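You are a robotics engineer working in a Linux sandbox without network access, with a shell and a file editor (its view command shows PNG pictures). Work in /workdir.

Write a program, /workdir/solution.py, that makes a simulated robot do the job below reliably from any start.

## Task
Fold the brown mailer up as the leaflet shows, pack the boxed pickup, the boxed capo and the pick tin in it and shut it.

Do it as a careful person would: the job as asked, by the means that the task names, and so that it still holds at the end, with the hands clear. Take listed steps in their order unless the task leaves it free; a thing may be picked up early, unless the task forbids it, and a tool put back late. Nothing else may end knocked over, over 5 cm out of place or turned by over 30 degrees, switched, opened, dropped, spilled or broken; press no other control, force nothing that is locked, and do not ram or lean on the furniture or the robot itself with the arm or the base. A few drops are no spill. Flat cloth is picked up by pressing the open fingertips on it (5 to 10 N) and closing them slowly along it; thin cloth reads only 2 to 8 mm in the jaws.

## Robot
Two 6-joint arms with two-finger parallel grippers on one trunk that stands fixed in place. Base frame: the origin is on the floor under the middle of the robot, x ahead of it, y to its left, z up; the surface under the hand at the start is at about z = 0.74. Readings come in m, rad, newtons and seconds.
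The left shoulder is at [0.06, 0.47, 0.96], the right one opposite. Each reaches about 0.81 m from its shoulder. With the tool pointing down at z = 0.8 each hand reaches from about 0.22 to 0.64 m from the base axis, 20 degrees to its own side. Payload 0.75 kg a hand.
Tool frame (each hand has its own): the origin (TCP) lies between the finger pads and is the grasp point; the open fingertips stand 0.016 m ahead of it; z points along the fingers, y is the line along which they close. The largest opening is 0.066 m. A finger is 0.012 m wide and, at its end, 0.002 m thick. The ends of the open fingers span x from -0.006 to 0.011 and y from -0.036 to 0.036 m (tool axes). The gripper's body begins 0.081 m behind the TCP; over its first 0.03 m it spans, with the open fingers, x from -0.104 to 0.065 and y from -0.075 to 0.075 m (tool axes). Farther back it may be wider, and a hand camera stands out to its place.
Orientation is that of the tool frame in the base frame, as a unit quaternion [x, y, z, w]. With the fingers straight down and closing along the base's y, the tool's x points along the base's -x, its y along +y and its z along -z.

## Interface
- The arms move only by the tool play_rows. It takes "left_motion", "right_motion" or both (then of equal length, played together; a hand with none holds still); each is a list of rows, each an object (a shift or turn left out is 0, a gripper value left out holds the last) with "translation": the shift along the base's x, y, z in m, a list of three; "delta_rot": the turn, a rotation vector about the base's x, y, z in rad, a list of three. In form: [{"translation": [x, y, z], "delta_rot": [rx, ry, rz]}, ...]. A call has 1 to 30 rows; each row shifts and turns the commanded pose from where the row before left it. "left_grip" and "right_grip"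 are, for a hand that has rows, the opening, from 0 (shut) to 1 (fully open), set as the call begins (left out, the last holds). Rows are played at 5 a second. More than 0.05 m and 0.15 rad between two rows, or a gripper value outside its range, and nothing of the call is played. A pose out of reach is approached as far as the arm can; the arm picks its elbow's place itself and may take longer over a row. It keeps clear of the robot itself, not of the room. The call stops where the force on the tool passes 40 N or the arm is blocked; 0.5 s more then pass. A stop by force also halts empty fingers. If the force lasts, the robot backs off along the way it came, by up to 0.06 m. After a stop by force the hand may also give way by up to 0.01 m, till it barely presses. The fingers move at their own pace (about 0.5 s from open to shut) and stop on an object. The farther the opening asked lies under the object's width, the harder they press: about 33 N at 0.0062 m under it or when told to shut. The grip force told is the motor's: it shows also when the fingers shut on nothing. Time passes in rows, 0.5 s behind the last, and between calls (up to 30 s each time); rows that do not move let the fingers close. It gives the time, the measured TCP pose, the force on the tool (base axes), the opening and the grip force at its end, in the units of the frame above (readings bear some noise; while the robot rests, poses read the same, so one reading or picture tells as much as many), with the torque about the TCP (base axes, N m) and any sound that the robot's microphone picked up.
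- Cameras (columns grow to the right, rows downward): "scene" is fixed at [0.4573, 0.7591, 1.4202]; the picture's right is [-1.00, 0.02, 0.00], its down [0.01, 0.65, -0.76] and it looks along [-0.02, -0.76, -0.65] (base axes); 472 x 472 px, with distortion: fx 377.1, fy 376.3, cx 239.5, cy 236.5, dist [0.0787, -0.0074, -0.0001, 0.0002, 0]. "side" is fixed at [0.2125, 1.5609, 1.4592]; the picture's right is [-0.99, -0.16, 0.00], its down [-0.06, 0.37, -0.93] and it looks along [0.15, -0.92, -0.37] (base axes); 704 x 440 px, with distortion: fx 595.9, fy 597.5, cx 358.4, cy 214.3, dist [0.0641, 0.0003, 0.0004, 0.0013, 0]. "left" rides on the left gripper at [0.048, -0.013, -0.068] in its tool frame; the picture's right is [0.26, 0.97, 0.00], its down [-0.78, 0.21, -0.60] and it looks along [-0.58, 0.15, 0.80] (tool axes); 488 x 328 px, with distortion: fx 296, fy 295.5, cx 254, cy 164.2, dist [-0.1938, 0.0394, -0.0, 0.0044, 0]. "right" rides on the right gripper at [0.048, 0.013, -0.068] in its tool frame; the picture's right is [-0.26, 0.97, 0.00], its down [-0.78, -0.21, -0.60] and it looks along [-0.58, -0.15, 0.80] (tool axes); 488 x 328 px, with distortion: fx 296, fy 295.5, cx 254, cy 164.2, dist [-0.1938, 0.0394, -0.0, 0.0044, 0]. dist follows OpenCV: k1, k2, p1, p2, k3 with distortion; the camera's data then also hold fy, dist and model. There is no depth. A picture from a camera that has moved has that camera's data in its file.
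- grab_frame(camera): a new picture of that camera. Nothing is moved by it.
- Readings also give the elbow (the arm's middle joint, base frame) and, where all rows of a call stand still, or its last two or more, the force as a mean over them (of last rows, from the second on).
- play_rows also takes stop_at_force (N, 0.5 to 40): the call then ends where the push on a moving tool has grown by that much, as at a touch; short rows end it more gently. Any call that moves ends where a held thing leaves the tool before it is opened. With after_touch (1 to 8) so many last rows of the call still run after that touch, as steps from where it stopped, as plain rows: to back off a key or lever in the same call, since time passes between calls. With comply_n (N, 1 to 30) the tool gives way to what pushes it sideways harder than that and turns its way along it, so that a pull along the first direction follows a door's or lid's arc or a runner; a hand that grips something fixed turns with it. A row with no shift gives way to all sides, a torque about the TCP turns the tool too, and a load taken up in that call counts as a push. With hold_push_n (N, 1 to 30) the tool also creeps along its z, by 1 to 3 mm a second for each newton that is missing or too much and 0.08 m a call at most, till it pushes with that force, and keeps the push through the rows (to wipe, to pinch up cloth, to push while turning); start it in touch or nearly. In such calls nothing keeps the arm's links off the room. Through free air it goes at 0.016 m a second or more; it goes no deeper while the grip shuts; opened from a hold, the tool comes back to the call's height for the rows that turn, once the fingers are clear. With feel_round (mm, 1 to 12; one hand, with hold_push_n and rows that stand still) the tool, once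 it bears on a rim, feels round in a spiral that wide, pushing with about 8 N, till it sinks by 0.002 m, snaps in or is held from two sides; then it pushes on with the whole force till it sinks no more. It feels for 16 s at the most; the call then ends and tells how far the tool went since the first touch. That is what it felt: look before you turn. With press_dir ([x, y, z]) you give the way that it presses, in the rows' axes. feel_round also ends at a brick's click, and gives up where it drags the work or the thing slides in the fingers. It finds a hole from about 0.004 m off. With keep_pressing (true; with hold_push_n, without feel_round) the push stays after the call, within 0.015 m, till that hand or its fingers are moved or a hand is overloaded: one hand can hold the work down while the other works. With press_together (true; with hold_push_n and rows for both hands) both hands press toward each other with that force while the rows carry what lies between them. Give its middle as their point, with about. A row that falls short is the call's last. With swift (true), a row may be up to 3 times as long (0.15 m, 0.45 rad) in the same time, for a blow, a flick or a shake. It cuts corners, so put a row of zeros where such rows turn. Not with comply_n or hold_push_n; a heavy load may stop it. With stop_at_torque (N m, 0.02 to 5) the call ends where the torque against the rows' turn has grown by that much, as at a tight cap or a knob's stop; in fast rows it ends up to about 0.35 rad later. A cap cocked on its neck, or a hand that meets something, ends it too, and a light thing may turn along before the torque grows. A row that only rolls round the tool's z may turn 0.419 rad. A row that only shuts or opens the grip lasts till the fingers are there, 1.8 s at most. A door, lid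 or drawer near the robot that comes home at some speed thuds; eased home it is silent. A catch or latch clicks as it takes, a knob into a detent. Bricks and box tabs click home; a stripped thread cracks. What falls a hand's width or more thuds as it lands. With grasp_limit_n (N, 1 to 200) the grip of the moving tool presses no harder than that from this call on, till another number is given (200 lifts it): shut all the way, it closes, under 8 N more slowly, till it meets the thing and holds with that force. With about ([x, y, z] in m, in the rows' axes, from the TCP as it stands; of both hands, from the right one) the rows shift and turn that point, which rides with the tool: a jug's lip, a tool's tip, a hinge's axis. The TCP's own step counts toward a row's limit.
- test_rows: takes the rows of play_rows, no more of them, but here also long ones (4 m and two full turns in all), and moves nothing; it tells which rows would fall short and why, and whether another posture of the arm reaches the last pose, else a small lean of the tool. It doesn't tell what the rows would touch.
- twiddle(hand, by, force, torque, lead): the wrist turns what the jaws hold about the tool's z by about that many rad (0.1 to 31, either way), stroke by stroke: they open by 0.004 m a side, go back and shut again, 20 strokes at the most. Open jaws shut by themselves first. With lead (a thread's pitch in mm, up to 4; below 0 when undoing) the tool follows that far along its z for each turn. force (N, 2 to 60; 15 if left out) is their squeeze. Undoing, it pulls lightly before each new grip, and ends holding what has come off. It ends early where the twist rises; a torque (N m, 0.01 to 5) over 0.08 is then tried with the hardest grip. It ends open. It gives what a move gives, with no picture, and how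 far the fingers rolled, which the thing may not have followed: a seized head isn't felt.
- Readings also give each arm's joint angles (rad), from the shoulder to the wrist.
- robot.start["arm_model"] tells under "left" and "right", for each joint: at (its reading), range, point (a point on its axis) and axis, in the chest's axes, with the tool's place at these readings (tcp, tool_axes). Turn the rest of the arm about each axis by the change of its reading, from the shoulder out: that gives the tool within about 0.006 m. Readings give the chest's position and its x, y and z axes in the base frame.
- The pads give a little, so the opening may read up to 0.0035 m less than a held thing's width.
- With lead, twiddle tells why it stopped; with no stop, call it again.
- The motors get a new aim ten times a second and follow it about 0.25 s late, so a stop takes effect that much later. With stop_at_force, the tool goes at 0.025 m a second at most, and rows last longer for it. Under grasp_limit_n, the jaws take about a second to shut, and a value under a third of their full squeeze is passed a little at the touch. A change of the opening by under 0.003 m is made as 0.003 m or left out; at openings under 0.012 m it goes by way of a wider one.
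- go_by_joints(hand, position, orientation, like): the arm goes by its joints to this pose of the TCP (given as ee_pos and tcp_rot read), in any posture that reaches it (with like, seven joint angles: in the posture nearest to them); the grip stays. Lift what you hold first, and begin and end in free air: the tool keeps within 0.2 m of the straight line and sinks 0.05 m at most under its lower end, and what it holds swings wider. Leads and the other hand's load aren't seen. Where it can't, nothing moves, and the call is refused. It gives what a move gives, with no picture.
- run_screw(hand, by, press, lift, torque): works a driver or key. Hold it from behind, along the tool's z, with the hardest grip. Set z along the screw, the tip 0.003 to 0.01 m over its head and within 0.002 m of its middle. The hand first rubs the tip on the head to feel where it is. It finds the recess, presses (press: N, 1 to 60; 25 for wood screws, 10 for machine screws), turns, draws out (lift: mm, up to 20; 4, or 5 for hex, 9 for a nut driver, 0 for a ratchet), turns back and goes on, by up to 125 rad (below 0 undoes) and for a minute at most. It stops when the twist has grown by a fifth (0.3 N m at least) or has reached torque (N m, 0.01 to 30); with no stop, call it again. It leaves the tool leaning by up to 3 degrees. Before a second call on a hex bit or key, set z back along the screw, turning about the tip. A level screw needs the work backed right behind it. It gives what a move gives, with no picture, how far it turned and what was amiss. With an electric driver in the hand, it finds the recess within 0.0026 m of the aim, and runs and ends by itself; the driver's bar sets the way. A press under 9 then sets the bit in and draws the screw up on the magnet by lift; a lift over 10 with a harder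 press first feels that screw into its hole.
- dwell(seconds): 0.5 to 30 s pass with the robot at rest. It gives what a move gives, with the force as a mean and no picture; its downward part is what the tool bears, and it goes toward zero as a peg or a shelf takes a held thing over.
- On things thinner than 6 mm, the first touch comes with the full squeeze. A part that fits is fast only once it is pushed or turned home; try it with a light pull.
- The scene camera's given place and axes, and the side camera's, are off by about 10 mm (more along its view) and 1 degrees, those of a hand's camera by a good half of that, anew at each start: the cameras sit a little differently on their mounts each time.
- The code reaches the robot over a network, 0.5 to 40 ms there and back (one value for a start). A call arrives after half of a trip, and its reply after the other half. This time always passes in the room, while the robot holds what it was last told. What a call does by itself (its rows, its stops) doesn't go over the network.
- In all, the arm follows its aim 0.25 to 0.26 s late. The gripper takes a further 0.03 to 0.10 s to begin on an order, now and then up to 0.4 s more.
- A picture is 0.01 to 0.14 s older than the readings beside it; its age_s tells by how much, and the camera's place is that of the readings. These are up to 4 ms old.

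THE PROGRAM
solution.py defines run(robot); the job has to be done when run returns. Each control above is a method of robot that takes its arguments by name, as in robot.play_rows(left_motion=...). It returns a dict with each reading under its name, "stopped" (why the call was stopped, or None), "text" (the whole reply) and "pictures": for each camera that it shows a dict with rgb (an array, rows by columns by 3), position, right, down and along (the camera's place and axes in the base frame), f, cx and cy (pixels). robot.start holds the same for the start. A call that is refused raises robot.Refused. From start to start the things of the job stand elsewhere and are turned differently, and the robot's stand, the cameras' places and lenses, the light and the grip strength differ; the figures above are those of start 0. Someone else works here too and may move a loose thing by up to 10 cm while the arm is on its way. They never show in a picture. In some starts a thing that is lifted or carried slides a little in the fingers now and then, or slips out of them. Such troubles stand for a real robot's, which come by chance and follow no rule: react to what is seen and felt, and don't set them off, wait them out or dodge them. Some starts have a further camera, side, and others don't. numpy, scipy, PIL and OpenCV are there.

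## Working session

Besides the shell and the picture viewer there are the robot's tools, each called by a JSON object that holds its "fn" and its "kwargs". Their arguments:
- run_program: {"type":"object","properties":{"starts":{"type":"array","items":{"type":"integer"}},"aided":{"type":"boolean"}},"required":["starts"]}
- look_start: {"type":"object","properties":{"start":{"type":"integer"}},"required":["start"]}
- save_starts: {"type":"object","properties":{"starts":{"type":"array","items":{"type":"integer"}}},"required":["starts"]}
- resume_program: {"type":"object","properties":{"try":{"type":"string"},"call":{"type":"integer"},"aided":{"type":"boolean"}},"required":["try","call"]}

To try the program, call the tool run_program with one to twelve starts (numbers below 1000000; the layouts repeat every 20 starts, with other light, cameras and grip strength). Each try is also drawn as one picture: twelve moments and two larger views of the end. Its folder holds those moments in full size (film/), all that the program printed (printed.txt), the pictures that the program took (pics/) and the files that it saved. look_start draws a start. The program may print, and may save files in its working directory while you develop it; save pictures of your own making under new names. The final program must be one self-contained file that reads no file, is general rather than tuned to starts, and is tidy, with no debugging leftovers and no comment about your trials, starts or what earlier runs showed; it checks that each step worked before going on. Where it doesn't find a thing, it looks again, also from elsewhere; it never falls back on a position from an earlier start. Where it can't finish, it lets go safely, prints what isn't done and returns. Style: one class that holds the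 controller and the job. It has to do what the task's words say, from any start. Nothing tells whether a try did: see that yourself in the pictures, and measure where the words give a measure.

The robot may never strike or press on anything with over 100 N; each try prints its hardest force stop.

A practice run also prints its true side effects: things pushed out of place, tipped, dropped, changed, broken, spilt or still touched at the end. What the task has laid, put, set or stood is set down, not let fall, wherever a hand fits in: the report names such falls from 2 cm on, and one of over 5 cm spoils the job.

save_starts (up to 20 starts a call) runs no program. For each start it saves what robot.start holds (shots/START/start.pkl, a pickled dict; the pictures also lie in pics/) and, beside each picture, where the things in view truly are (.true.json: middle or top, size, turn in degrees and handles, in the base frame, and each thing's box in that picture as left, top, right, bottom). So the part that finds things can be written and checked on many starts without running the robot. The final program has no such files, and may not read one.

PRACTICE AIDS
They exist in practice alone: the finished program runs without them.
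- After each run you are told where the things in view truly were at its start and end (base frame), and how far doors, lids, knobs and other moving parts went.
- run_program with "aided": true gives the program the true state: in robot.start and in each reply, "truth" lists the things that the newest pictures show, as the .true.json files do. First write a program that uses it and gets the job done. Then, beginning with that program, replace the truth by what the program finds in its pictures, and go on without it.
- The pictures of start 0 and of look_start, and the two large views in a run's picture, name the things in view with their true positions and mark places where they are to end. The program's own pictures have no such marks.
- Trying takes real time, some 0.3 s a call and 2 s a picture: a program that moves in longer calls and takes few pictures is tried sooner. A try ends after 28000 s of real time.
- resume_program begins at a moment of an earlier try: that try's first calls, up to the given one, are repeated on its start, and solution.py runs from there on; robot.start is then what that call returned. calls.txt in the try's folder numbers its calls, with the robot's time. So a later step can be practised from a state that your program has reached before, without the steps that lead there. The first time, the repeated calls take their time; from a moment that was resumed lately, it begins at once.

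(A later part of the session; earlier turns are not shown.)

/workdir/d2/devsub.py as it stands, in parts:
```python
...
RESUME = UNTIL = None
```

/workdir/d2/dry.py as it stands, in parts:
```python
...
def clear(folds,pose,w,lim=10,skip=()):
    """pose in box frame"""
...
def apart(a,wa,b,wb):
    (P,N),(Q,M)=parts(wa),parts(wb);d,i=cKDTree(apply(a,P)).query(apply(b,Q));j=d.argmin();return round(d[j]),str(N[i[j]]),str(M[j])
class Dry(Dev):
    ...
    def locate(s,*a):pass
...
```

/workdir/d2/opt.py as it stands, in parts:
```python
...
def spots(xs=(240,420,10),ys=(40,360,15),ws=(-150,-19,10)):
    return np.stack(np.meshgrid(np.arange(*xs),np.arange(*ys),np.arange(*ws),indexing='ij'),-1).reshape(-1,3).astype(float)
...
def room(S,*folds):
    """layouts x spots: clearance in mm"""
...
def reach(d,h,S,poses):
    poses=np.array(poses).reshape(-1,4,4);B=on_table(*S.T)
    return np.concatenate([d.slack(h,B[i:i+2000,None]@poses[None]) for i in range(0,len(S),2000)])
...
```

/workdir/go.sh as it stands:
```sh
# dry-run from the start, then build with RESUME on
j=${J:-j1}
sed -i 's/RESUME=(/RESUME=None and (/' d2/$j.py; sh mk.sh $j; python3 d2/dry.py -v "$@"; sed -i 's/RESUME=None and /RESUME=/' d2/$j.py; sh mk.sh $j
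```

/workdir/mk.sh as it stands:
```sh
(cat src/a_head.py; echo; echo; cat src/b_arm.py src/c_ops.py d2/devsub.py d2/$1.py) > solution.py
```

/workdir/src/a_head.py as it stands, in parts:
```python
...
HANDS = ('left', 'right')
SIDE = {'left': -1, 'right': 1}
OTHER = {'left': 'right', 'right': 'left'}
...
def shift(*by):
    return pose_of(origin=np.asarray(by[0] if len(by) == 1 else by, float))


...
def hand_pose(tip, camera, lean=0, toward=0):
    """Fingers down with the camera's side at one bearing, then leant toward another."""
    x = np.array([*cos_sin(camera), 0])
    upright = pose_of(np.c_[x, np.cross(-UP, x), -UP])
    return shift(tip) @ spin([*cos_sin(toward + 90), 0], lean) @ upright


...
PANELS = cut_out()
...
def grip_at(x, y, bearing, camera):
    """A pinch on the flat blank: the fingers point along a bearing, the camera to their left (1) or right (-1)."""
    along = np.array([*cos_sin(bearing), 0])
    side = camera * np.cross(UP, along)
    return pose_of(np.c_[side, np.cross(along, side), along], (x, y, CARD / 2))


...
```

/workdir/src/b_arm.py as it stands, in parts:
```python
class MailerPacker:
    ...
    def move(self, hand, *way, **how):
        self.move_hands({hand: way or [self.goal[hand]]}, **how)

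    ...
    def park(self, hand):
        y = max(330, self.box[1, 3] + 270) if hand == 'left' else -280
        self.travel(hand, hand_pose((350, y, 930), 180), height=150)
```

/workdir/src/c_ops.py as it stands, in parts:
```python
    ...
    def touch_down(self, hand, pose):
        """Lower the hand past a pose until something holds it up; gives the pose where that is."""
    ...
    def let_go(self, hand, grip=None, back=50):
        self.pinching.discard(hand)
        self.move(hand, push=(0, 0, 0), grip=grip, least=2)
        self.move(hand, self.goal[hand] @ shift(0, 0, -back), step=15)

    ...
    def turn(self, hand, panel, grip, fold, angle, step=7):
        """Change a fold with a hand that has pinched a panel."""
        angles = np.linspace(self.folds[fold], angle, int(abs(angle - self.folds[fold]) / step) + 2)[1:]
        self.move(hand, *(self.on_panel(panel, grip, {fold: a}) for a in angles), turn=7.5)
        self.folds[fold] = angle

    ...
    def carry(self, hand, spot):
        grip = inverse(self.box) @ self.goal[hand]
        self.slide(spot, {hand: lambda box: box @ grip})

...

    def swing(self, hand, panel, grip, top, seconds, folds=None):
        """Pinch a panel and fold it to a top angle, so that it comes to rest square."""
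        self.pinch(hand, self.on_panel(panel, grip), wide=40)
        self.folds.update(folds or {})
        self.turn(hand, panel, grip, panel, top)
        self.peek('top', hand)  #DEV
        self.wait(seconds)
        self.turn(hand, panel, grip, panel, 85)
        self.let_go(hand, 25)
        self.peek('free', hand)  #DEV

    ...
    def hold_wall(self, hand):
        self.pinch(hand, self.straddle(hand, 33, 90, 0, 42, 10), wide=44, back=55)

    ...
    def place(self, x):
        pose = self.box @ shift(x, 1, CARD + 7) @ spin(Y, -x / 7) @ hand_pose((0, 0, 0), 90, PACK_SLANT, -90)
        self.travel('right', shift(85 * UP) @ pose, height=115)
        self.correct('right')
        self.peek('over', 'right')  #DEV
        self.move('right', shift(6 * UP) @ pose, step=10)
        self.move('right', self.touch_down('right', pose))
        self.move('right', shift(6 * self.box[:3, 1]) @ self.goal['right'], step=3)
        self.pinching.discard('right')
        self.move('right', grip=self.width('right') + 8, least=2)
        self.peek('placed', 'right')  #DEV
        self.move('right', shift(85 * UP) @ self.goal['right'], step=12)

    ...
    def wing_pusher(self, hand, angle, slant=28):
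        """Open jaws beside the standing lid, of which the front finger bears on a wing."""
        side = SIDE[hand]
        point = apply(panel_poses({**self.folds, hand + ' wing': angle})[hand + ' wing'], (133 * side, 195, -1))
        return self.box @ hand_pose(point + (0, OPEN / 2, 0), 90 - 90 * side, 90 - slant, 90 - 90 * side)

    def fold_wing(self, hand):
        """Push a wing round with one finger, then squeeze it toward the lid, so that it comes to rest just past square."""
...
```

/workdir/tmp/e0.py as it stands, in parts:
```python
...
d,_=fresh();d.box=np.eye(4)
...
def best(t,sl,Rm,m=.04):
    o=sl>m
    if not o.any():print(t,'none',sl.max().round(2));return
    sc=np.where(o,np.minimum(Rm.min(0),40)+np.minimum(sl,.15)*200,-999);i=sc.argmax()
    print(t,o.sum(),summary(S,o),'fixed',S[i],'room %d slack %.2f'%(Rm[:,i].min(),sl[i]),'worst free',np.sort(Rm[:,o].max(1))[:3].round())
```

```bash
cd /workdir; cat d2/opt.py; cat tmp/e0.py; cat d2/lg.py d2/tt.py d2/sheet.py; ls runs/059_start33; tail -20 runs/059_start33/printed.txt
```

```text
import sys;sys.path.insert(0,'/workdir/d2')
from dry import *
import itertools
BOARD=[(427,-228,-81),(342,-239,-84),(549,-134,132),(327,-102,-75),(396,-128,154),(401,-183,-132),(385,-267,-73),(387,-156,-51),(389,-200,65),(370,-270,-90),(400,-150,-80),(373,-173,-25),(327,-234,-164),(432,-286,-87),(345,-277,113),(362,-189,-60),(431,-162,14),(379,-253,92),(328,-129,80),(382,-201,-110)]
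LEAF=np.array([(.75,.37,.72,-.06),(.65,.34,.69,-.1),(.35,.65,.655,.22),(.70,.56,.66,.11),(.75,.53,.79,.1),(.65,.65,.66,.17),(.64,.46,.66,.08),(.64,.35,.58,-.06),(.76,.4,.79,-.06),(.61,.4,.66,-.03),(.69,.53,.75,.04),(.69,.4,.60,-.02),(.68,.45,.58,-.08),(.655,.33,.72,-.1),(.67,.41,.655,-.03),(.565,.65,.69,-.02),(.70,.49,.71,.07),(.70,.28,.67,-.15),(.68,.62,.72,.2),(.57,.52,.655,.08)])*1000
for n in range(20):
    for f in glob.glob(f'/workdir/shots/{n}/pics/*.true.json'):
        for t in json.load(open(f))['things']:
            if t['name']=='red goods board':BOARD[n]=(t['centre'][0]*1000,t['centre'][1]*1000,t['yaw'])
def spots(xs=(240,420,10),ys=(40,360,15),ws=(-150,-19,10)):
    return np.stack(np.meshgrid(np.arange(*xs),np.arange(*ys),np.arange(*ws),indexing='ij'),-1).reshape(-1,3).astype(float)
def outline(folds):
    T=panel_poses(folds);P=[]
    for n,v in PANELS.items():
        o=np.array(v[3],float);o=np.vstack([o,(o+np.roll(o,1,0))/2]);P.append(apply(T[n],np.c_[o,np.full(len(o),1.5)]))
    return np.vstack(P)
def room(S,*folds):
    """layouts x spots: clearance in mm"""
    P=np.vstack([outline(f) for f in folds]);_,i=np.unique((P/12).round(),axis=0,return_index=True);P=P[i]
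    W=apply(on_table(*S.T),P)[...,:2];z=P[:,2];out=[]
    plat=(W[:,z>22,0]-180).min(1) if (z>22).any() else np.full(len(S),99.)
    for b,l in zip(BOARD,LEAF):
        c,s=cos_sin(b[2]);Q=W[:,z<40]-b[:2];d=np.maximum(abs(Q@[c,s])-65,abs(Q@[-s,c])-110).min(1)
        a,e=l[:2],l[2:];t=unit(e-a);n=np.array([t[1],-t[0]]);Q=W-a
        lf=np.maximum(Q@n+z*.6,np.maximum(-Q@t,Q@t-np.linalg.norm(e-a))).min(1)
        out.append(np.minimum(np.minimum(d,lf),plat+10))
    return np.array(out)
def reach(d,h,S,poses):
    poses=np.array(poses).reshape(-1,4,4);B=on_table(*S.T)
    return np.concatenate([d.slack(h,B[i:i+2000,None]@poses[None]) for i in range(0,len(S),2000)])
def traj(d,fn,h,n=10):
    d.rec.clear();d.box=on_table(330,170,-70);fn();R=[r for r in d.rec if r['h']==h and '~' not in r['tag']]
    P=np.array([inverse(r['box'])@r['goal'][h] for r in R]);w=[r['w'][h] for r in R]
    return P,w,R
def keys(P,n=8):
    f=np.c_[P[:,:3,3],P[:,:3,:3].reshape(-1,9)*200];i=[0];D=np.linalg.norm(f-f[0],axis=1)
    while len(i)<n and D.max()>8:i.append(D.argmax());D=np.minimum(D,np.linalg.norm(f-f[i[-1]],axis=1))
    return P[sorted(i)]
def swept(P,w):
    C=np.vstack([apply(p,parts(x)[0]) for p,x in zip(P,w)]);_,i=np.unique((C/6).round(),axis=0,return_index=True);return cKDTree(C[i])
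def holders(tree,folds,points,gap=25,leans=(0,15,30,40,50),cams=range(0,360,30),tows=range(0,360,30)):
    out=[];H=parts(0)[0][::3]
    for (x,y),cam,lean,tow in itertools.product(points,cams,leans,tows):
        if lean==0 and tow:continue
        p=hand_pose((x,y,3),cam,lean,tow);Q=apply(p,H);high=Q[:,2]>45;dd=tree.query(Q,distance_upper_bound=60)[0]
        g=min(dd[high].min(),dd[~high].min()+10,60)
        if g>=gap and not any(clear(f,p,0,8) for f in folds):out.append(((x,y,cam,lean,tow),p,round(g)))
    return out
def summary(S,ok):
    if not ok.any():return 'none'
    return ' '.join(f'{a}:{S[ok,i].min():.0f}..{S[ok,i].max():.0f}' for i,a in enumerate('xyw'))
def rank(d,S,Rm,okw,h,Hs,top=4,m=.04):
    S=S[okw];Rm=Rm[:,okw];res=[]
    if not len(S):print('  no spot');return
    for key,p,g in Hs:
        ok=reach(d,h,S,[p])>m
        if ok.any():res.append((round(np.sort(Rm[:,ok].max(1))[:3].mean()),int(ok.sum()),g,key,summary(S,ok),np.sort(Rm[:,ok].max(1))[:4].round()))
    for r in sorted(res,key=lambda r:-(min(r[0],40)+np.log(r[1])*8+min(r[2],40)*.7))[:top]:print('  ',*r)
def why(d,h,spot,poses):
    for p in poses:
        w=on_table(*spot)@p;q=d.joints(h,w);c=apply(w,GRIPPER_CORNERS);pl=np.maximum(c[:,0]-180,c[:,2]-833).min()
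        print(p[:3,3].round(),np.array2string(q,precision=2),'plat',round(pl),'slack %.2f'%d.slack(h,w[None]))
import sys;sys.path.insert(0,'/workdir/d2')
from opt import *
d,_=fresh();d.box=np.eye(4)
S=spots((300,461,10),(0,321,10),(-140,-29,5))
UPF={'left back ear':88,'right back ear':88,'left front ear':85,'right front ear':85,'front':88,'back':90,'left top':88,'right top':88,'left inner':12,'right inner':12}
def best(t,sl,Rm,m=.04):
    o=sl>m
    if not o.any():print(t,'none',sl.max().round(2));return
    sc=np.where(o,np.minimum(Rm.min(0),40)+np.minimum(sl,.15)*200,-999);i=sc.argmax()
    print(t,o.sum(),summary(S,o),'fixed',S[i],'room %d slack %.2f'%(Rm[:,i].min(),sl[i]),'worst free',np.sort(Rm[:,o].max(1))[:3].round())
import sys,pickle,glob,numpy as np
G={};exec(open('/workdir/src/a_head.py').read()+'\n\n'+open('/workdir/src/b_arm.py').read(),G);globals().update(G)
np.set_printoptions(precision=1,suppress=True,linewidth=200)
def load(run):
    L=pickle.load(open(sorted(glob.glob(f'/workdir/runs/{run}*'))[0]+'/log.pkl','rb'))
    class R:start=pickle.load(open('/workdir/shots/13/start.pkl','rb'))
    return L,MailerPacker(R)
if __name__=='__main__':
    L,P=load(sys.argv[1]);h=sys.argv[2];a,b=map(int,sys.argv[3].split(':'))
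    for e in L:
        if a<=e['n']<=b and 'left_ee_pos' in e:
            P.reading=e;P.offset=e['offset'];B=inverse(e['box']);t=B@P.tip(h);g=B@e['goal'][h]
            print(e['n'],e['control'][0],t[:3,3],'e',(t-g)[:3,3],np.degrees(turn_between(g,t)),'w%.1f'%P.width(h),e[h+'_gripper_force'],(B[:3,:3]@e[h+'_contact_force']).round())
import sys;sys.path.insert(0,'/workdir/d2')
from lg import *
SHORT = {'front wall': 'front', 'back wall': 'back', 'lid': 'lid', 'tuck flap': 'tuck'}
for _s in HANDS:
    SHORT.update({f'{_s} {a}': f'{_s} {b}' for a, b in (('front ear', 'front ear'), ('back ear', 'back ear'), ('lid wing', 'wing'),('outer wall', 'outer'), ('wall top', 'top'), ('inner wall', 'inner'))})
L,P=load(sys.argv[1]);h=sys.argv[2];a,b=map(int,sys.argv[3].split(':'));pan=sys.argv[4];sg=int(sys.argv[5]);f={}
for e in L:
    for t in e.get('truth',[]):
        if t['name'][13:] in SHORT:f[SHORT[t['name'][13:]]]=t['now']
    if 'left_ee_pos' in e and a<=e['n']<=b:
        P.reading=e;P.offset=e['offset'];w=P.width(h);B=inverse(e['box'])
        t=inverse(e['box']@panel_poses(f)[pan])@P.tip(h)
        print(e['n'],'a%.1f'%f[pan],apply(t,(0,sg*w/2,0)),'w%.1f N%.1f'%(w,e[h+'_gripper_force']),'e',(B@P.tip(h)-B@e['goal'][h])[:3,3])
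import sys,pickle,cv2,numpy as np,glob
run=sorted(glob.glob(f'/workdir/runs/{sys.argv[1]}*'))[0]
L=pickle.load(open(run+'/log.pkl','rb'))
P=[(f"{l['n']} {l.get('tag','')}",)+l['pic']+(l['box'],l['n']) for l in L if 'pic' in l]
if len(sys.argv)<3:print([(p[0],p[1][:2]) for p in P]);sys.exit()
N=[int(i) for i in sys.argv[2].split(',')] if ':' not in sys.argv[2] else range(*map(int,sys.argv[2].split(':')))
sel=[p for p in P if p[4] in N]
sys.path.insert(0,'/workdir/dev');from vis0 import proj
out=[];W,H=480,340;span=float(sys.argv[3]) if len(sys.argv)>3 else .55
for tag,c,p,box,_ in sel:
    im=p['rgb'][...,::-1]
    if c in('left','right'):im=cv2.resize(cv2.rotate(im,cv2.ROTATE_180),(W,322));im=np.vstack([im,np.zeros((H-322,W,3),np.uint8)])
    else:
        ce=box[:3,3]/1000+box[:3,1]*.03+[0,0,.06]
        u=proj(p,ce);k=W/(span*p['f']/np.linalg.norm(ce-p['position']))
        im=cv2.warpAffine(im,np.array([[k,0,W/2-k*u[0]],[0,k,H/2-k*u[1]]]),(W,H),flags=cv2.INTER_CUBIC)
    im=(255*(im/255.)**.75).astype(np.uint8);cv2.putText(im,f'{tag} {c}',(4,H-6),0,.55,(0,255,255),2);out.append(im)
n=min(3 if len(out)in(5,6,9) else 4,len(out))
while len(out)%n:out.append(out[0]*0)
cv2.imwrite('/workdir/tmp/a.png',np.vstack([np.hstack(out[i:i+n]) for i in range(0,len(out),n)]))
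calls.txt
ck_goods.pkl
film
film.png
log.pkl
pics
printed.txt
solution.py
504 pinch: box[0. 0. 0.]  w8.4 e[ 2.  6. -2.]
508 at: box[ 9. -8. -1.] 
515 picked: box[ 0. -0.  0.]  w44.8 e[ 2. -3. -3.]
519 over: box[ 0. -0.  0.]  w44.8 e[ 0. -2. -3.]
527 placed: box[1. 7. 0.]  w52.8 e[ 1. -1. -1.]
530 in: box[1. 7. 0.]  w52.8 e[-0. -2. -1.]
boxed pickup [  5.   1. -88.] 0.754 0
536 picked: box[0. 0. 0.]  w35.6 e[ 2.  1. -4.]
540 over: box[0. 0. 0.]  w35.6 e[-3. -1. -5.]
546 placed: box[ 2. -1.  3.]  w43.4 e[ 2. -1. -2.]
549 in: box[ 2. -1.  3.]  w43.6 e[-2.  1. -3.]
boxed capo [ 56.   5. -92.] 0.752 0
555 picked: box[ 0.  0. -0.]  w41.2 e[ 2.  2. -4.]
559 over: box[ 0.  0. -0.]  w41.2 e[-1. -4. -5.]
565 placed: box[ 1.  2. -0.]  w49.2 e[ 0. -0.  1.]
568 in: box[ 1.  2. -0.]  w49.2 e[-1. -2. -3.]
pick tin [-56.  -1. -81.] 0.751 0
CHECK goods 569 t=804 [371.  89. -10.] B=90 F=89 RO=90 RBE=90 LBE=90 LO=90 RT=86 RFE=90 LFE=90 LI=99 LT=81 RI=93
```

```bash
cd /workdir; ls tmp | tail -40; ls -t tmp/*.py | head -3 | xargs tail -n 30
```

```text
ck_hooks.pkl
ck_t1.pkl
ck_t2.pkl
ck_t3.pkl
ck_t4.pkl
e0.py
e20.py
e21.py
e22.py
e23.py
e24.py
e25.py
err.py
fits.pkl
fr.py
fr2.py
fr3.py
fr4.py
gs.py
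half.npy
k.py
lay.py
log.pkl
map.py
mo.py
mosaic.png
o1.py
o2.py
o3.py
o4.py
o5.py
o6.py
o7.py
sc0.png
sc12.png
sc18.png
sc6.png
t1.py
t2.py
tr.py
==> tmp/e25.py <==
exec(open('/workdir/tmp/e0.py').read())
S=spots((300,461,10),(80,241,10),(-120,-29,5))
F0={k:90 for k in PANELS if k not in('floor','lid','tuck') and 'wing' not in k}
Rm=room(S,F0);d.folds.update(F0);allp=[]
for h in HANDS:
    P=[d.wing_pusher(h,a) for a in(-25,40,90,120)];P.append(shift(-15*SIDE[h],0,0)@P[-1]);s=reach(d,h,S,P);best('wing '+h,s,Rm);allp.append(s)
    P=[d.tuck_pusher(*a) for a in((0,42),(30,100),(77,104))];best('shut '+h,reach(d,h,S,P),Rm)
    best('wall '+h,reach(d,h,S,[d.straddle(h,33,90,0,42,10)]),Rm)
    for b,c in itertools.product((0,20,40,60),(1,-1)):
        g=grip_at(68*SIDE[h],288,-90-(90-b)*SIDE[h],c);A=(0,30,60,90,112)
        P=[panel_poses({**F0,'tuck':a})['tuck']@g for a in A];cl={}
        for a,p in zip(A,P):
            for k,v in clear({**F0,'tuck':a},p,2,15,skip=('tuck',)).items():cl[k]=min(v,cl.get(k,99))
        best(f' tuck {h} {b} {c} {cl}',reach(d,h,S,[P[0]@shift(0,0,-40)]+P),Rm)
best('both',np.minimum(*allp),Rm)

==> tmp/e24.py <==
exec(open('/workdir/tmp/e0.py').read())
S=spots((260,461,10),(-20,221,10),(-120,1,10))
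F0={k:90 for k in PANELS if k not in('floor','lid','tuck') and 'wing' not in k}
Rm=room(S,F0);d.folds.update(F0)
hold=reach(d,'right',S,[d.straddle('right',35,90,0,27,10)])
for sg,cam,y in ((0,90,-8),(8,90,0),(15,90,0),(22,90,8),(30,90,18),(25,-90,0),(30,-90,10)):
    P=[shift(x,y,7)@spin(Y,t)@hand_pose((0,0,0),cam,sg,-90) for x,t in((3,0),(53.5,-6),(-50.5,6))]
    cl={}
    for p,w in zip(P,(51,42,48)):
      for z in(0,40,80):
        for k,v in clear(F0,shift(0,0,z)@p,w,14).items():cl[k]=min(v,cl.get(k,99))
    sl=reach(d,'right',S,P+[shift(0,0,85)@p for p in P])
    sc=np.minimum(np.minimum(sl,.15)[None]*200,np.minimum(Rm-10,30));i=sc.argmax(1)
    print(sg,cam,y,cl);print('   ',[(int(sc[n,i[n]]),*S[i[n]].astype(int).tolist()) for n in np.argsort(sc.max(1))[[0,1,2,3,6,12]]])

==> tmp/e23.py <==
exec(open('/workdir/tmp/e0.py').read())
S=spots((300,441,10),(120,261,10),(-150,-29,5))
F0={**UPF,'front':84,'back':84,'left front ear':-12,'right front ear':90,'right outer':90,'right top':90,'right inner':90}
Rm=room(S,F0);d.folds.update(F0)
H=d.straddle('right',35,90,0,27,10);s2=reach(d,'right',S,[H]);best('hold',s2,Rm)
for b,c in itertools.product((90,100,110,120),(1,-1)):
    g=grip_at(-139,-106,b,c)
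    P=[panel_poses({**F0,'left front ear':a})['left front ear']@g for a in (-12,30,70,110,150)]
    sl=reach(d,'left',S,[P[0]@shift(0,0,-40)]+P)
    ap=min(apart(H,10,p,2) for p in P);cl={}
    for a,p in zip((-12,30,70,110,150),P):
        for k,v in clear({**F0,'left front ear':a},p,2,skip=('left front ear',)).items():cl[k]=min(v,cl.get(k,99))
    best(f'b{b} c{c} {ap} {cl}',np.minimum(sl,s2),Rm)
d.folds['left front ear']=86
for sl_ in (20,25,30):
    P=[d.straddle('left',sl_,*a) for a in((32,55,58,66),(55,55,55,66),(90,42,55,66),(90,10,55,56),(90,0,25,10))]
    best(f'roll{sl_} {min(apart(H,10,p,60) for p in P)} {[clear(F0,p,40,skip=[k for k in PANELS if "left" in k and "wing" not in k]) for p in P]}',np.minimum(reach(d,'left',S,P),s2),Rm)
for sl_ in (45,-45):
    g=grip_at(-216,8,0,-1)@spin(Y,-sl_)
    P=[panel_poses({**F0,'left outer':o,'left top':90-u*.8,'left inner':12-u*.2})['left inner']@g for o,u in((0,0),(39,31),(78,62))]
    best(f'raise{sl_} {min(apart(H,10,p,2) for p in P)}',np.minimum(reach(d,'left',S,[P[0]@shift(0,0,-40)]+P),s2),Rm)
```

```bash
cd /workdir; python3 - <<'E'
import re
s=open('src/c_ops.py').read()
s=s.replace("def swing(self, hand, panel, grip, top, seconds, folds=None):","def swing(self, hand, panel, grip, top, seconds, folds=None, rest=85):")
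s=s.replace("self.turn(hand, panel, grip, panel, 85)","self.turn(hand, panel, grip, panel, rest)")
s=s.replace("""        self.move('right', self.touch_down('right', pose))
        self.move('right', shift(6 * self.box[:3, 1]) @ self.goal['right'], step=3)
""","""        self.move('right', self.touch_down('right', shift(4 * self.box[:3, 1]) @ pose))
""")
open('src/c_ops.py','w').write(s)
s=open('d2/j1.py').read()
s=s[:s.index('STAGES=')]+'''def tuck(d):
    d.hold_wall('right');d.carry('right',np.array([360,135,-97]));d.locate()
    d.swing('left','tuck',grip_at(-68,288,-20,1),112,5,rest=62);d.locate('tuck','scene','side')
def lwing(d):
    d.fold_wing('left');d.let_go('right',30,70);d.park('right');d.locate('lw','scene','side')
def rwing(d):
    d.hold_wall('left');d.locate();d.fold_wing('right');d.park('right');d.let_go('left',30,70);d.locate('rw','scene','side')
def shut(d):
    d.shut('left');d.park('left');d.locate('end','scene','side')
STAGES=[drag,ears,rhook,lhook,carry,front,fears,back,router,rroll,lear,louter,lroll,goods,tuck,lwing,rwing,shut];RESUME=("059_start33","goods")
'''
open('d2/j1.py','w').write(s)
E
sh go.sh tuck wing shut
```

```text
boxed pickup [  78. -374.  -75.] 0.76 0
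boxed capo [ 228. -335.  -75.] 0.758 0
pick tin [ 153. -354.  -75.] 0.757 0
fears:29 swing r  (34, 'house', 'house') f+:RI=3 f+:RFE=0 f-:RI=6 f+:F=1
lear:41 swing l  (29, 'house', 'rail') f+:LI=3 f+:LFE=0 f-:LI=8 f+:F=0
tuck:54 hold_wall r   f-:RFE=1 f+:RBE=0 f-:RO=0 f+:RT=0 f+:RI=0
tuck:55 swing l   f+:T=0
lwing:57 fold_wing~ l   f-:LW=5
lwing:57 fold_wing l   f-:LW=0 rail:LW=5 f+:L=8 cam:LW=1
lwing:57 let_go r   house:T=0 f-:RFE=8
rwing:59 hold_wall l   house:T=0 f+:LFE=1 f+:LBE=0 house:LW=4 f+:LO=0 f+:LT=0 f-:LI=0
rwing:59 fold_wing~ r   f+:RW=5
rwing:59 fold_wing r   f+:RW=0 rail:RW=5 f-:L=8 cam:RW=1
rwing:59 let_go l   house:T=0 f+:LFE=8 house:LW=4 f-:LW=8
shut:61 shut l slack 0.02  f+:T=0 f-:F=6 f+:L=0 f+:F=0
calls 528
```

```bash
cd /workdir; python3 - <<'E'
s=open('d2/j1.py').read()
s=s[:s.index('def tuck(d)')]+'''def tuck(d):
    d.hold_wall('right');d.carry('right',np.array([360,135,-97]));d.let_go('right',30,70);d.park('right');d.locate()
    d.swing('left','tuck',grip_at(-68,288,-20,1),112,5,rest=62);d.locate('tuck','scene','side')
def lwing(d):
    d.fold_wing('left');d.park('left');d.locate('lw','scene','side')
def rwing(d):
    d.fold_wing('right');d.park('right');d.locate('rw','scene','side')
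def shut(d):
    d.shut('left');d.park('left');d.locate('end','scene','side')
STAGES=[drag,ears,rhook,lhook,carry,front,fears,back,router,rroll,lear,louter,lroll,goods,tuck,lwing,rwing,shut];RESUME=("059_start33","goods");UNTIL='rwing'
'''
open('d2/j1.py','w').write(s)
E
sh go.sh tuck wing shut
```

```text
boxed pickup [  78. -374.  -75.] 0.76 0
boxed capo [ 228. -335.  -75.] 0.758 0
pick tin [ 153. -354.  -75.] 0.757 0
fears:29 swing r  (34, 'house', 'house') f+:RI=3 f+:RFE=0 f-:RI=6 f+:F=1
lear:41 swing l  (29, 'house', 'rail') f+:LI=3 f+:LFE=0 f-:LI=8 f+:F=0
tuck:54 hold_wall r   f-:RFE=1 f+:RBE=0 f-:RO=0 f+:RT=0 f+:RI=0
tuck:54 let_go r   f-:RFE=8
tuck:55 swing l   f+:T=0
lwing:57 fold_wing~ l   f-:LW=5
lwing:57 fold_wing l   f-:LW=0 rail:LW=5 f+:L=8 cam:LW=1
rwing:59 fold_wing~ r   f+:RW=5
rwing:59 fold_wing r   f+:RW=0 rail:RW=5 f-:L=8 cam:RW=1
calls 503
```

{"fn": "resume_program", "kwargs": {"try": "059_start33", "call": 569, "aided": true}}

```text
start 33: the program ran to its end; ended at 927 s after 63 calls; force stops 0; side effects: none; picture: runs/060_start33/film.png
truly, at the start (base frame, m): brown mailer middle [0.318, 0.037, 0.741], turned -68.0 degrees; boxed pickup middle [0.357, -0.29, 0.76], turned -87.0 degrees; brown mailer inside top [0.321, 0.038, 0.743], turned -68.0 degrees; boxed capo middle [0.511, -0.283, 0.758], turned -87.0 degrees; pick tin middle [0.434, -0.286, 0.757], turned -87.0 degrees; brown mailer back wall middle [0.407, 0.073, 0.741], turned to -0.0 degrees (shut 90.0, open 0.0); brown mailer front wall middle [0.229, 0.001, 0.741], turned to 0.0 degrees (shut 90.0, open 0.0); brown mailer right outer wall middle [0.369, -0.091, 0.741], turned to 0.0 degrees (shut 90.0, open 0.0); brown mailer right back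 ear middle [0.453, -0.046, 0.741], turned to 0.0 degrees (shut 90.0, open 0.0); brown mailer left back ear middle [0.358, 0.19, 0.741], turned to 0.0 degrees (shut 90.0, open 0.0); brown mailer left outer wall middle [0.266, 0.165, 0.741], turned to 0.0 degrees (shut 90.0, open 0.0); brown mailer lid middle [0.495, 0.108, 0.741], turned to -0.0 degrees (shut 90.0, open 0.0); brown mailer right wall top middle [0.383, -0.126, 0.741], turned to 0.0 degrees (shut 90.0, open 0.0); brown mailer right front ear middle [0.277, -0.117, 0.741], turned to -0.0 degrees (shut 90.0, open 0.0); red goods board middle [0.432, -0.287, 0.744], turned -87.0 degrees; brown mailer left front ear middle [0.182, 0.12, 0.741], turned to -0.0 degrees (shut 90.0, open 0.0)
truly, at the end (base frame, m): brown mailer middle [0.308, 0.135, 0.741], turned -93.0 degrees; boxed pickup middle [0.311, 0.138, 0.754], turned 176.0 degrees; brown mailer inside top [0.312, 0.135, 0.743], turned -93.0 degrees; boxed capo middle [0.309, 0.078, 0.752], turned 176.0 degrees; pick tin middle [0.304, 0.192, 0.751], turned -172.0 degrees; brown mailer left lid wing middle [0.37, 0.25, 0.871], turned to 1.1 degrees (shut 90.0, open 0.0); red goods board middle [0.431, -0.287, 0.744], turned -87.0 degrees; brown mailer left wall top middle [0.312, 0.235, 0.811], turned to 80.7 degrees (shut 90.0, open 0.0); brown mailer left inner wall middle [0.312, 0.231, 0.778], turned to 98.7 degrees (shut 90.0, open 0.0); brown mailer left front ear middle [0.278, 0.237, 0.775], turned to 89.6 degrees (shut 90.0, open 0.0); brown mailer tuck flap middle [0.335, 0.134, 0.946], turned to 56.5 degrees (shut 90.0, open 0.0); brown mailer lid middle [0.365, 0.132, 0.87], turned to 1.6 degrees (shut 90.0, open 0.0); brown mailer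 right lid wing middle [0.359, 0.015, 0.871], turned to 1.5 degrees (shut 90.0, open 0.0); orange jack plug middle [0.602, -0.246, 0.756], turned -179.0 degrees; brown mailer back wall middle [0.368, 0.132, 0.776], turned to 91.1 degrees (shut 90.0, open 0.0); brown mailer front wall middle [0.246, 0.138, 0.776], turned to 89.5 degrees (shut 90.0, open 0.0)
truly, parts that move: brown mailer back wall turns from 90 (shut) to 0 (open) degrees: -0 at the start, -0 to 91.1 on the way, 91.1 at the end; brown mailer front wall turns from 90 (shut) to 0 (open) degrees: 0 at the start, 0 to 89.5 on the way, 89.5 at the end; brown mailer right outer wall turns from 90 (shut) to 0 (open) degrees: 0 at the start, 0 to 90.2 on the way, 89.6 at the end; brown mailer right back ear turns from 90 (shut) to 0 (open) degrees: 0 at the start, 0 to 0 on the way, 0 at the end; brown mailer left back ear turns from 90 (shut) to 0 (open) degrees: 0 at the start, 0 to 89.6 on the way, 89.6 at the end; brown mailer left outer wall turns from 90 (shut) to 0 (open) degrees: 0 at the start, 0 to 89.7 on the way, 89.7 at the end; brown mailer lid turns from 90 (shut) to 0 (open) degrees: -0 at the start, -0.9 to 6.9 on the way, 1.6 at the end; brown mailer right wall top turns from 90 (shut) to 0 (open) degrees: 0 at the start, 0 to 87.5 on the way, 87.5 at the end
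576 pinch: box[ 1.  0. -0.]  w8.4 e[-1. -1. -6.]
582 at: box[  1. -10.   4.] 
588 pinch: box[ 0.  0. -0.]  w1.8 e[ 1.  2. -3.]
590 top: box[-1. 10. -2.] L=7 T=104 w1.8 e[ 1. -1.  1.]
595 free: box[-2.  9. -1.] L=1 T=56 w24.8 e[-0.  2. -3.]
597 tuck: box[-2.  9. -1.] 
CHECK tuck 598 t=856 [359. 137. -94.] B=90 F=89 RO=90 RBE=90 LBE=90 LO=90 RT=87 RFE=90 LFE=90 LI=99 LT=81 T=56 RI=92
603 swept: box[  7. -24.  15.] L=4 LW=2 w65.6 e[-2.  1. -1.]
607 top: box[ 13. -23.  14.] L=1 w14.4 e[-3.  2. -0.]
610 free: box[ 13. -24.  15.]  w66.0 e[ 2. -0. -1.]
614 lw: box[ 13. -24.  15.] 
CHECK lwing 615 t=892 [334. 126. -79.] B=91 F=90 RO=90 RBE=90 LBE=90 LO=90 L=2 RT=88 RFE=90 LFE=90 LI=99 LT=81 T=56 RI=92
620 swept: box[-12. -23. -13.] L=4 RW=2 w65.4 e[ 5.  2. -7.]
624 top: box[-13. -22. -12.] L=1 w14.4 e[ 6.  3. -6.]
627 free: box[-14. -24. -14.]  w66.0 e[ 1.  1. -5.]
631 rw: box[-14. -24. -14.] 
CHECK rwing 632 t=927 [308. 135. -93.] B=91 F=90 RO=90 RBE=90 LBE=90 LO=90 L=2 RT=88 RFE=90 LFE=90 LI=99 LT=81 T=56 RI=92
```

```bash
cd /workdir; python3 d2/sheet.py 060 597,614,631,596,613,630 .5
```

```text
(no output)
```

View /workdir/tmp/a.png

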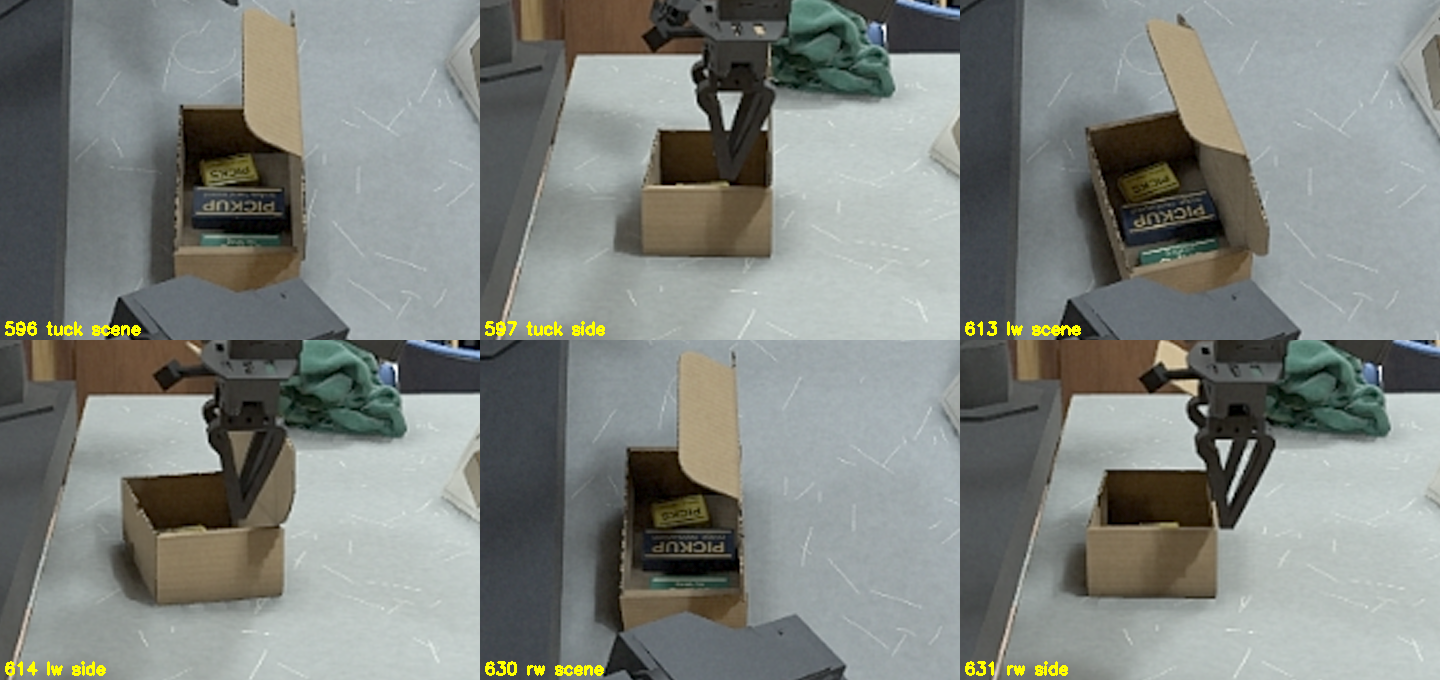

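```bash
cd /workdir; sed -i 's/(133 \* side, 195, -1)/(140 * side, 192, -1)/' src/c_ops.py; sh mk.sh j1; cat > tmp/e26.py <<'E'
exec(open('/workdir/tmp/e0.py').read())
S=spots((300,441,10),(80,201,10),(-120,-59,5))
F0={k:90 for k in PANELS if k not in('floor','lid','tuck') and 'wing' not in k};F0['tuck']=58
Rm=room(S,F0);d.folds.update(F0)
W={};R={}
for h in HANDS:
    P=[d.wing_pusher(h,a) for a in(-25,10,40,65,90,120)];P.append(shift(-15*SIDE[h],0,0)@P[-1]);W[h]=P;R[h]=reach(d,h,S,P)
both=np.minimum(*R.values())
for h in HANDS:
  o=OTHER[h];s=SIDE[h]
  for x,sl,cam in itertools.product((0,25,50,75),(20,35,50),(0,180)):
    b=90-90*s
    p=hand_pose((x*s,-61.6,50),b+cam,sl,b)
    F={**F0,h+' wing':97};cl={}
    for w,bk in((2,0),(30,0),(30,35)):
        for k,v in clear(F,p@shift(0,0,-bk),w,20,skip=('front',)).items():cl[k]=min(v,cl.get(k,99))
    ap=min(apart(p,2,q,66) for q in W[o])
    best(f'{h} {x} {sl} {cam} {ap[0]} {cl}',np.minimum(both,reach(d,h,S,[p,p@shift(0,0,-40)])),Rm)
E
python3 tmp/e26.py | cut -c1-200
```

```text
left 0 20 0 38 {'rail:T': 12, 'rail:LW': 18} 1200 x:300..440 y:80..200 w:-110..-70 fixed [ 350.  160. -100.] room 42 slack 0.16 worst free [ 97. 108. 116.]
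left 0 20 180 54 {'rail:LW': 13, 'rail:T': 14} 1162 x:300..440 y:80..200 w:-110..-70 fixed [ 350.  160. -100.] room 42 slack 0.16 worst free [ 97. 108. 116.]
left 0 35 0 68 {'cam:LFE': 16, 'rail:LW': 0, 'cam:LO': 15, 'cam:LT': 12, 'cam:LI': 14} 887 x:320..440 y:80..200 w:-110..-70 fixed [ 340.  170. -105.] room 43 slack 0.17 worst free [ 97. 108. 116.]
left 0 35 180 72 {'rail:LW': 0} 887 x:320..440 y:80..200 w:-110..-70 fixed [ 340.  170. -105.] room 43 slack 0.16 worst free [ 97. 108. 116.]
left 0 50 0 100 {'cam:LFE': 1, 'rail:LW': 0, 'cam:LO': 0, 'cam:LT': 2, 'cam:LI': 0} 877 x:320..440 y:80..200 w:-110..-75 fixed [ 350.  160. -100.] room 42 slack 0.16 worst free [ 97. 108. 116.]
left 0 50 180 93 {'f+:LFE': 16, 'rail:LW': 0, 'house:LO': 13, 'f-:LT': 13, 'f+:LI': 13, 'house:LFE': 17, 'f-:LI': 13, 'f+:LO': 19} 875 x:320..440 y:80..200 w:-110..-75 fixed [ 350.  160. -100.] room 4
left 25 20 0 53 {'rail:LW': 0, 'rail:T': 12} 1168 x:300..440 y:80..200 w:-110..-70 fixed [ 340.  170. -105.] room 43 slack 0.18 worst free [ 97. 108. 116.]
left 25 20 180 70 {'rail:LW': 0, 'rail:T': 14} 1134 x:300..440 y:80..200 w:-110..-70 fixed [ 340.  170. -105.] room 43 slack 0.18 worst free [ 97. 108. 116.]
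left 25 35 0 86 {'rail:LW': 0} 904 x:310..440 y:80..200 w:-110..-75 fixed [ 340.  170. -105.] room 43 slack 0.18 worst free [ 97. 108. 116.]
left 25 35 180 92 {'f+:LFE': 18, 'rail:LW': 0, 'f+:LO': 19, 'f-:LT': 15, 'f+:LI': 15, 'f-:LI': 15} 904 x:310..440 y:80..200 w:-110..-75 fixed [ 330.  180. -105.] room 48 slack 0.15 worst free [ 97. 10
left 25 50 0 120 {'f-:LFE': 9, 'rail:LW': 0, 'f+:LO': 9, 'f+:LT': 5, 'f+:LI': 5, 'f+:LFE': 10} 894 x:310..440 y:80..200 w:-110..-75 fixed [ 340.  170. -105.] room 43 slack 0.18 worst free [ 97. 108. 1
left 25 50 180 115 {'f-:LFE': 2, 'rail:LW': 0, 'f+:LO': 1, 'f-:LT': 0, 'f-:LI': 0, 'f-:LO': 1} 894 x:310..440 y:80..200 w:-110..-75 fixed [ 340.  170. -105.] room 43 slack 0.18 worst free [ 97. 108. 1
left 50 20 0 70 {'rail:LW': 0, 'f+:LT': 19, 'f+:LI': 19, 'rail:T': 12} 1162 x:300..440 y:80..200 w:-110..-70 fixed [ 330.  180. -105.] room 48 slack 0.15 worst free [ 97. 108. 116.]
left 50 20 180 90 {'f+:LFE': 18, 'rail:LW': 0, 'f+:LO': 19, 'f+:LT': 14, 'f+:LI': 14, 'f-:LO': 19, 'f-:LT': 14, 'f-:LI': 14, 'rail:T': 14} 1131 x:300..440 y:80..200 w:-110..-70 fixed [ 330.  180. -105
left 50 35 0 105 {'f-:LFE': 11, 'rail:LW': 0, 'f+:LO': 11, 'f+:LT': 6, 'f+:LI': 7, 'f+:LFE': 12} 897 x:310..440 y:80..200 w:-110..-75 fixed [ 330.  180. -105.] room 48 slack 0.15 worst free [ 97. 108.
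left 50 35 180 114 {'f+:LFE': 6, 'rail:LW': 0, 'f+:LO': 5, 'f-:LT': 2, 'f-:LI': 2, 'f-:LFE': 6, 'f-:LO': 5} 897 x:310..440 y:80..200 w:-110..-75 fixed [ 330.  180. -105.] room 48 slack 0.15 worst free
left 50 50 0 139 {'f+:LFE': 0, 'rail:LW': 13, 'f+:LO': 1, 'f+:LT': 2, 'f+:LI': 1} 867 x:310..440 y:80..200 w:-110..-75 fixed [ 330.  180. -105.] room 48 slack 0.15 worst free [ 97. 108. 116.]
left 50 50 180 138 {'f-:LFE': 1, 'rail:LW': 17, 'f-:LO': 0, 'f-:LT': 0, 'f-:LI': 0} 867 x:310..440 y:80..200 w:-110..-75 fixed [ 330.  180. -105.] room 48 slack 0.15 worst free [ 97. 108. 116.]
left 75 20 0 88 {'f+:LFE': 3, 'rail:LW': 0, 'f+:LO': 4, 'f+:LT': 1, 'f+:LI': 0, 'rail:T': 18} 1134 x:300..440 y:80..200 w:-110..-70 fixed [ 330.  180. -105.] room 48 slack 0.15 worst free [ 97. 108. 1
left 75 20 180 112 {'f-:LFE': 0, 'rail:LW': 0, 'f+:LO': 1, 'f-:LT': 0, 'f-:LI': 0, 'f-:LO': 1} 1107 x:300..440 y:80..200 w:-110..-75 fixed [ 330.  180. -105.] room 48 slack 0.15 worst free [ 97. 108. 
left 75 35 0 125 {'f+:LFE': 0, 'rail:LW': 16, 'f+:LO': 0, 'f+:LT': 1, 'f+:LI': 0} 880 x:310..440 y:80..200 w:-110..-75 fixed [ 330.  180. -105.] room 48 slack 0.15 worst free [ 97. 108. 116.]
left 75 35 180 137 {'f-:LFE': 0, 'f-:LO': 0, 'f-:LT': 0, 'f-:LI': 0} 880 x:310..440 y:80..200 w:-110..-75 fixed [ 330.  180. -105.] room 48 slack 0.15 worst free [ 97. 108. 116.]
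left 75 50 0 160 {'f+:LFE': 0, 'f+:LO': 0, 'f+:LT': 3, 'f+:LI': 0} 880 x:310..440 y:80..200 w:-110..-75 fixed [ 330.  180. -105.] room 48 slack 0.15 worst free [ 97. 108. 116.]
left 75 50 180 162 {'f-:LFE': 1, 'f-:LO': 0, 'f-:LT': 1, 'f-:LI': 0} 876 x:310..440 y:80..200 w:-110..-75 fixed [ 330.  180. -105.] room 48 slack 0.15 worst free [ 97. 108. 116.]
right 0 20 0 38 {'rail:T': 12, 'rail:RW': 18} 675 x:300..440 y:80..170 w:-110..-65 fixed [340. 150. -75.] room 39 slack 0.12 worst free [62. 82. 83.]
right 0 20 180 54 {'rail:RW': 13, 'rail:T': 14} 673 x:300..440 y:80..180 w:-110..-65 fixed [340. 150. -75.] room 39 slack 0.13 worst free [64. 82. 86.]
right 0 35 0 68 {'cam:RFE': 16, 'rail:RW': 0, 'cam:RO': 15, 'cam:RT': 12, 'cam:RI': 14} 769 x:300..440 y:80..200 w:-110..-65 fixed [350. 160. -80.] room 45 slack 0.17 worst free [ 79. 108. 113.]
right 0 35 180 72 {'rail:RW': 0} 767 x:300..440 y:80..200 w:-110..-65 fixed [350. 160. -80.] room 45 slack 0.16 worst free [ 79. 108. 116.]
right 0 50 0 100 {'cam:RFE': 1, 'rail:RW': 0, 'cam:RO': 0, 'cam:RT': 2, 'cam:RI': 0} 827 x:300..440 y:80..200 w:-110..-65 fixed [350. 160. -80.] room 45 slack 0.16 worst free [ 88. 108. 116.]
right 0 50 180 93 {'f-:RFE': 16, 'rail:RW': 0, 'house:RO': 13, 'f+:RT': 13, 'f+:RI': 13, 'house:RFE': 17, 'f+:RO': 19} 830 x:300..440 y:80..200 w:-110..-65 fixed [350. 160. -80.] room 45 slack 0.16 wo
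right 25 20 0 53 {'rail:RW': 0, 'rail:T': 12} 880 x:300..440 y:80..190 w:-110..-65 fixed [350. 160. -80.] room 45 slack 0.17 worst free [ 75.  92. 102.]
right 25 20 180 70 {'rail:RW': 0, 'rail:T': 14} 867 x:300..440 y:80..200 w:-110..-65 fixed [350. 160. -80.] room 45 slack 0.18 worst free [ 75.  98. 103.]
right 25 35 0 86 {'rail:RW': 0} 913 x:300..440 y:80..200 w:-110..-65 fixed [350. 160. -80.] room 45 slack 0.18 worst free [ 83. 108. 116.]
right 25 35 180 92 {'f-:RFE': 18, 'rail:RW': 0, 'f+:RO': 19, 'f+:RT': 15, 'f+:RI': 15} 893 x:300..440 y:80..200 w:-110..-65 fixed [330. 140. -75.] room 40 slack 0.15 worst free [ 85. 108. 116.]
right 25 50 0 120 {'f+:RFE': 9, 'rail:RW': 0, 'f+:RO': 9, 'f-:RT': 5, 'f-:RI': 5, 'f-:RFE': 10, 'f-:RO': 9} 857 x:300..440 y:80..200 w:-110..-65 fixed [350. 160. -80.] room 45 slack 0.18 worst free [ 
right 25 50 180 115 {'f+:RFE': 2, 'rail:RW': 0, 'f+:RO': 1, 'f+:RT': 0, 'f+:RI': 0} 849 x:300..440 y:80..200 w:-110..-65 fixed [350. 160. -80.] room 45 slack 0.18 worst free [ 97. 108. 116.]
right 50 20 0 70 {'rail:RW': 0, 'f+:RT': 19, 'f+:RI': 19, 'f-:RT': 19, 'f-:RI': 19, 'rail:T': 12} 1078 x:300..440 y:80..200 w:-110..-65 fixed [330. 140. -75.] room 40 slack 0.16 worst free [ 81. 108. 
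right 50 20 180 90 {'f-:RFE': 18, 'rail:RW': 0, 'f+:RO': 19, 'f+:RT': 14, 'f+:RI': 14, 'rail:T': 14} 1027 x:300..440 y:80..200 w:-110..-65 fixed [330. 140. -75.] room 40 slack 0.16 worst free [ 81. 10
right 50 35 0 105 {'f+:RFE': 11, 'rail:RW': 0, 'f+:RO': 11, 'f-:RT': 6, 'f-:RI': 7, 'f-:RFE': 12, 'f-:RO': 11} 916 x:300..440 y:80..200 w:-110..-65 fixed [330. 140. -75.] room 40 slack 0.18 worst free
right 50 35 180 114 {'f-:RFE': 6, 'rail:RW': 0, 'f+:RO': 5, 'f+:RT': 2, 'f+:RI': 2, 'f+:RFE': 6} 900 x:300..440 y:80..200 w:-110..-65 fixed [330. 140. -75.] room 40 slack 0.16 worst free [ 97. 108. 11
right 50 50 0 139 {'f-:RFE': 0, 'rail:RW': 13, 'f-:RO': 1, 'f-:RT': 2, 'f-:RI': 1} 821 x:300..440 y:80..200 w:-110..-65 fixed [330. 140. -75.] room 40 slack 0.16 worst free [ 97. 108. 116.]
right 50 50 180 138 {'f+:RFE': 1, 'rail:RW': 17, 'f+:RO': 0, 'f+:RT': 0, 'f+:RI': 0} 818 x:300..440 y:80..200 w:-110..-65 fixed [330. 140. -75.] room 40 slack 0.16 worst free [ 97. 108. 116.]
right 75 20 0 88 {'f-:RFE': 3, 'rail:RW': 0, 'f+:RO': 4, 'f-:RT': 1, 'f-:RI': 0, 'f-:RO': 4, 'rail:T': 18} 1163 x:300..440 y:80..200 w:-110..-65 fixed [330. 140. -75.] room 40 slack 0.19 worst free [ 
right 75 20 180 112 {'f+:RFE': 0, 'rail:RW': 0, 'f+:RO': 1, 'f+:RT': 0, 'f+:RI': 0} 1091 x:300..440 y:80..200 w:-110..-65 fixed [330. 140. -75.] room 40 slack 0.19 worst free [ 86. 108. 116.]
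right 75 35 0 125 {'f-:RFE': 0, 'rail:RW': 16, 'f-:RO': 0, 'f-:RT': 1, 'f-:RI': 0} 903 x:300..440 y:80..200 w:-110..-65 fixed [320. 140. -75.] room 44 slack 0.16 worst free [ 97. 108. 116.]
right 75 35 180 137 {'f+:RFE': 0, 'f+:RO': 0, 'f+:RT': 0, 'f+:RI': 0} 883 x:300..440 y:80..200 w:-110..-65 fixed [320. 140. -75.] room 44 slack 0.16 worst free [ 97. 108. 116.]
right 75 50 0 160 {'f-:RFE': 0, 'f-:RO': 0, 'f-:RT': 3, 'f-:RI': 0} 826 x:300..440 y:80..200 w:-110..-65 fixed [330. 140. -75.] room 40 slack 0.19 worst free [ 91. 108. 116.]
right 75 50 180 162 {'f+:RFE': 1, 'f+:RO': 0, 'f+:RT': 1, 'f+:RI': 0} 818 x:300..440 y:80..200 w:-110..-65 fixed [330. 140. -75.] room 40 slack 0.19 worst free [ 91. 108. 116.]
```

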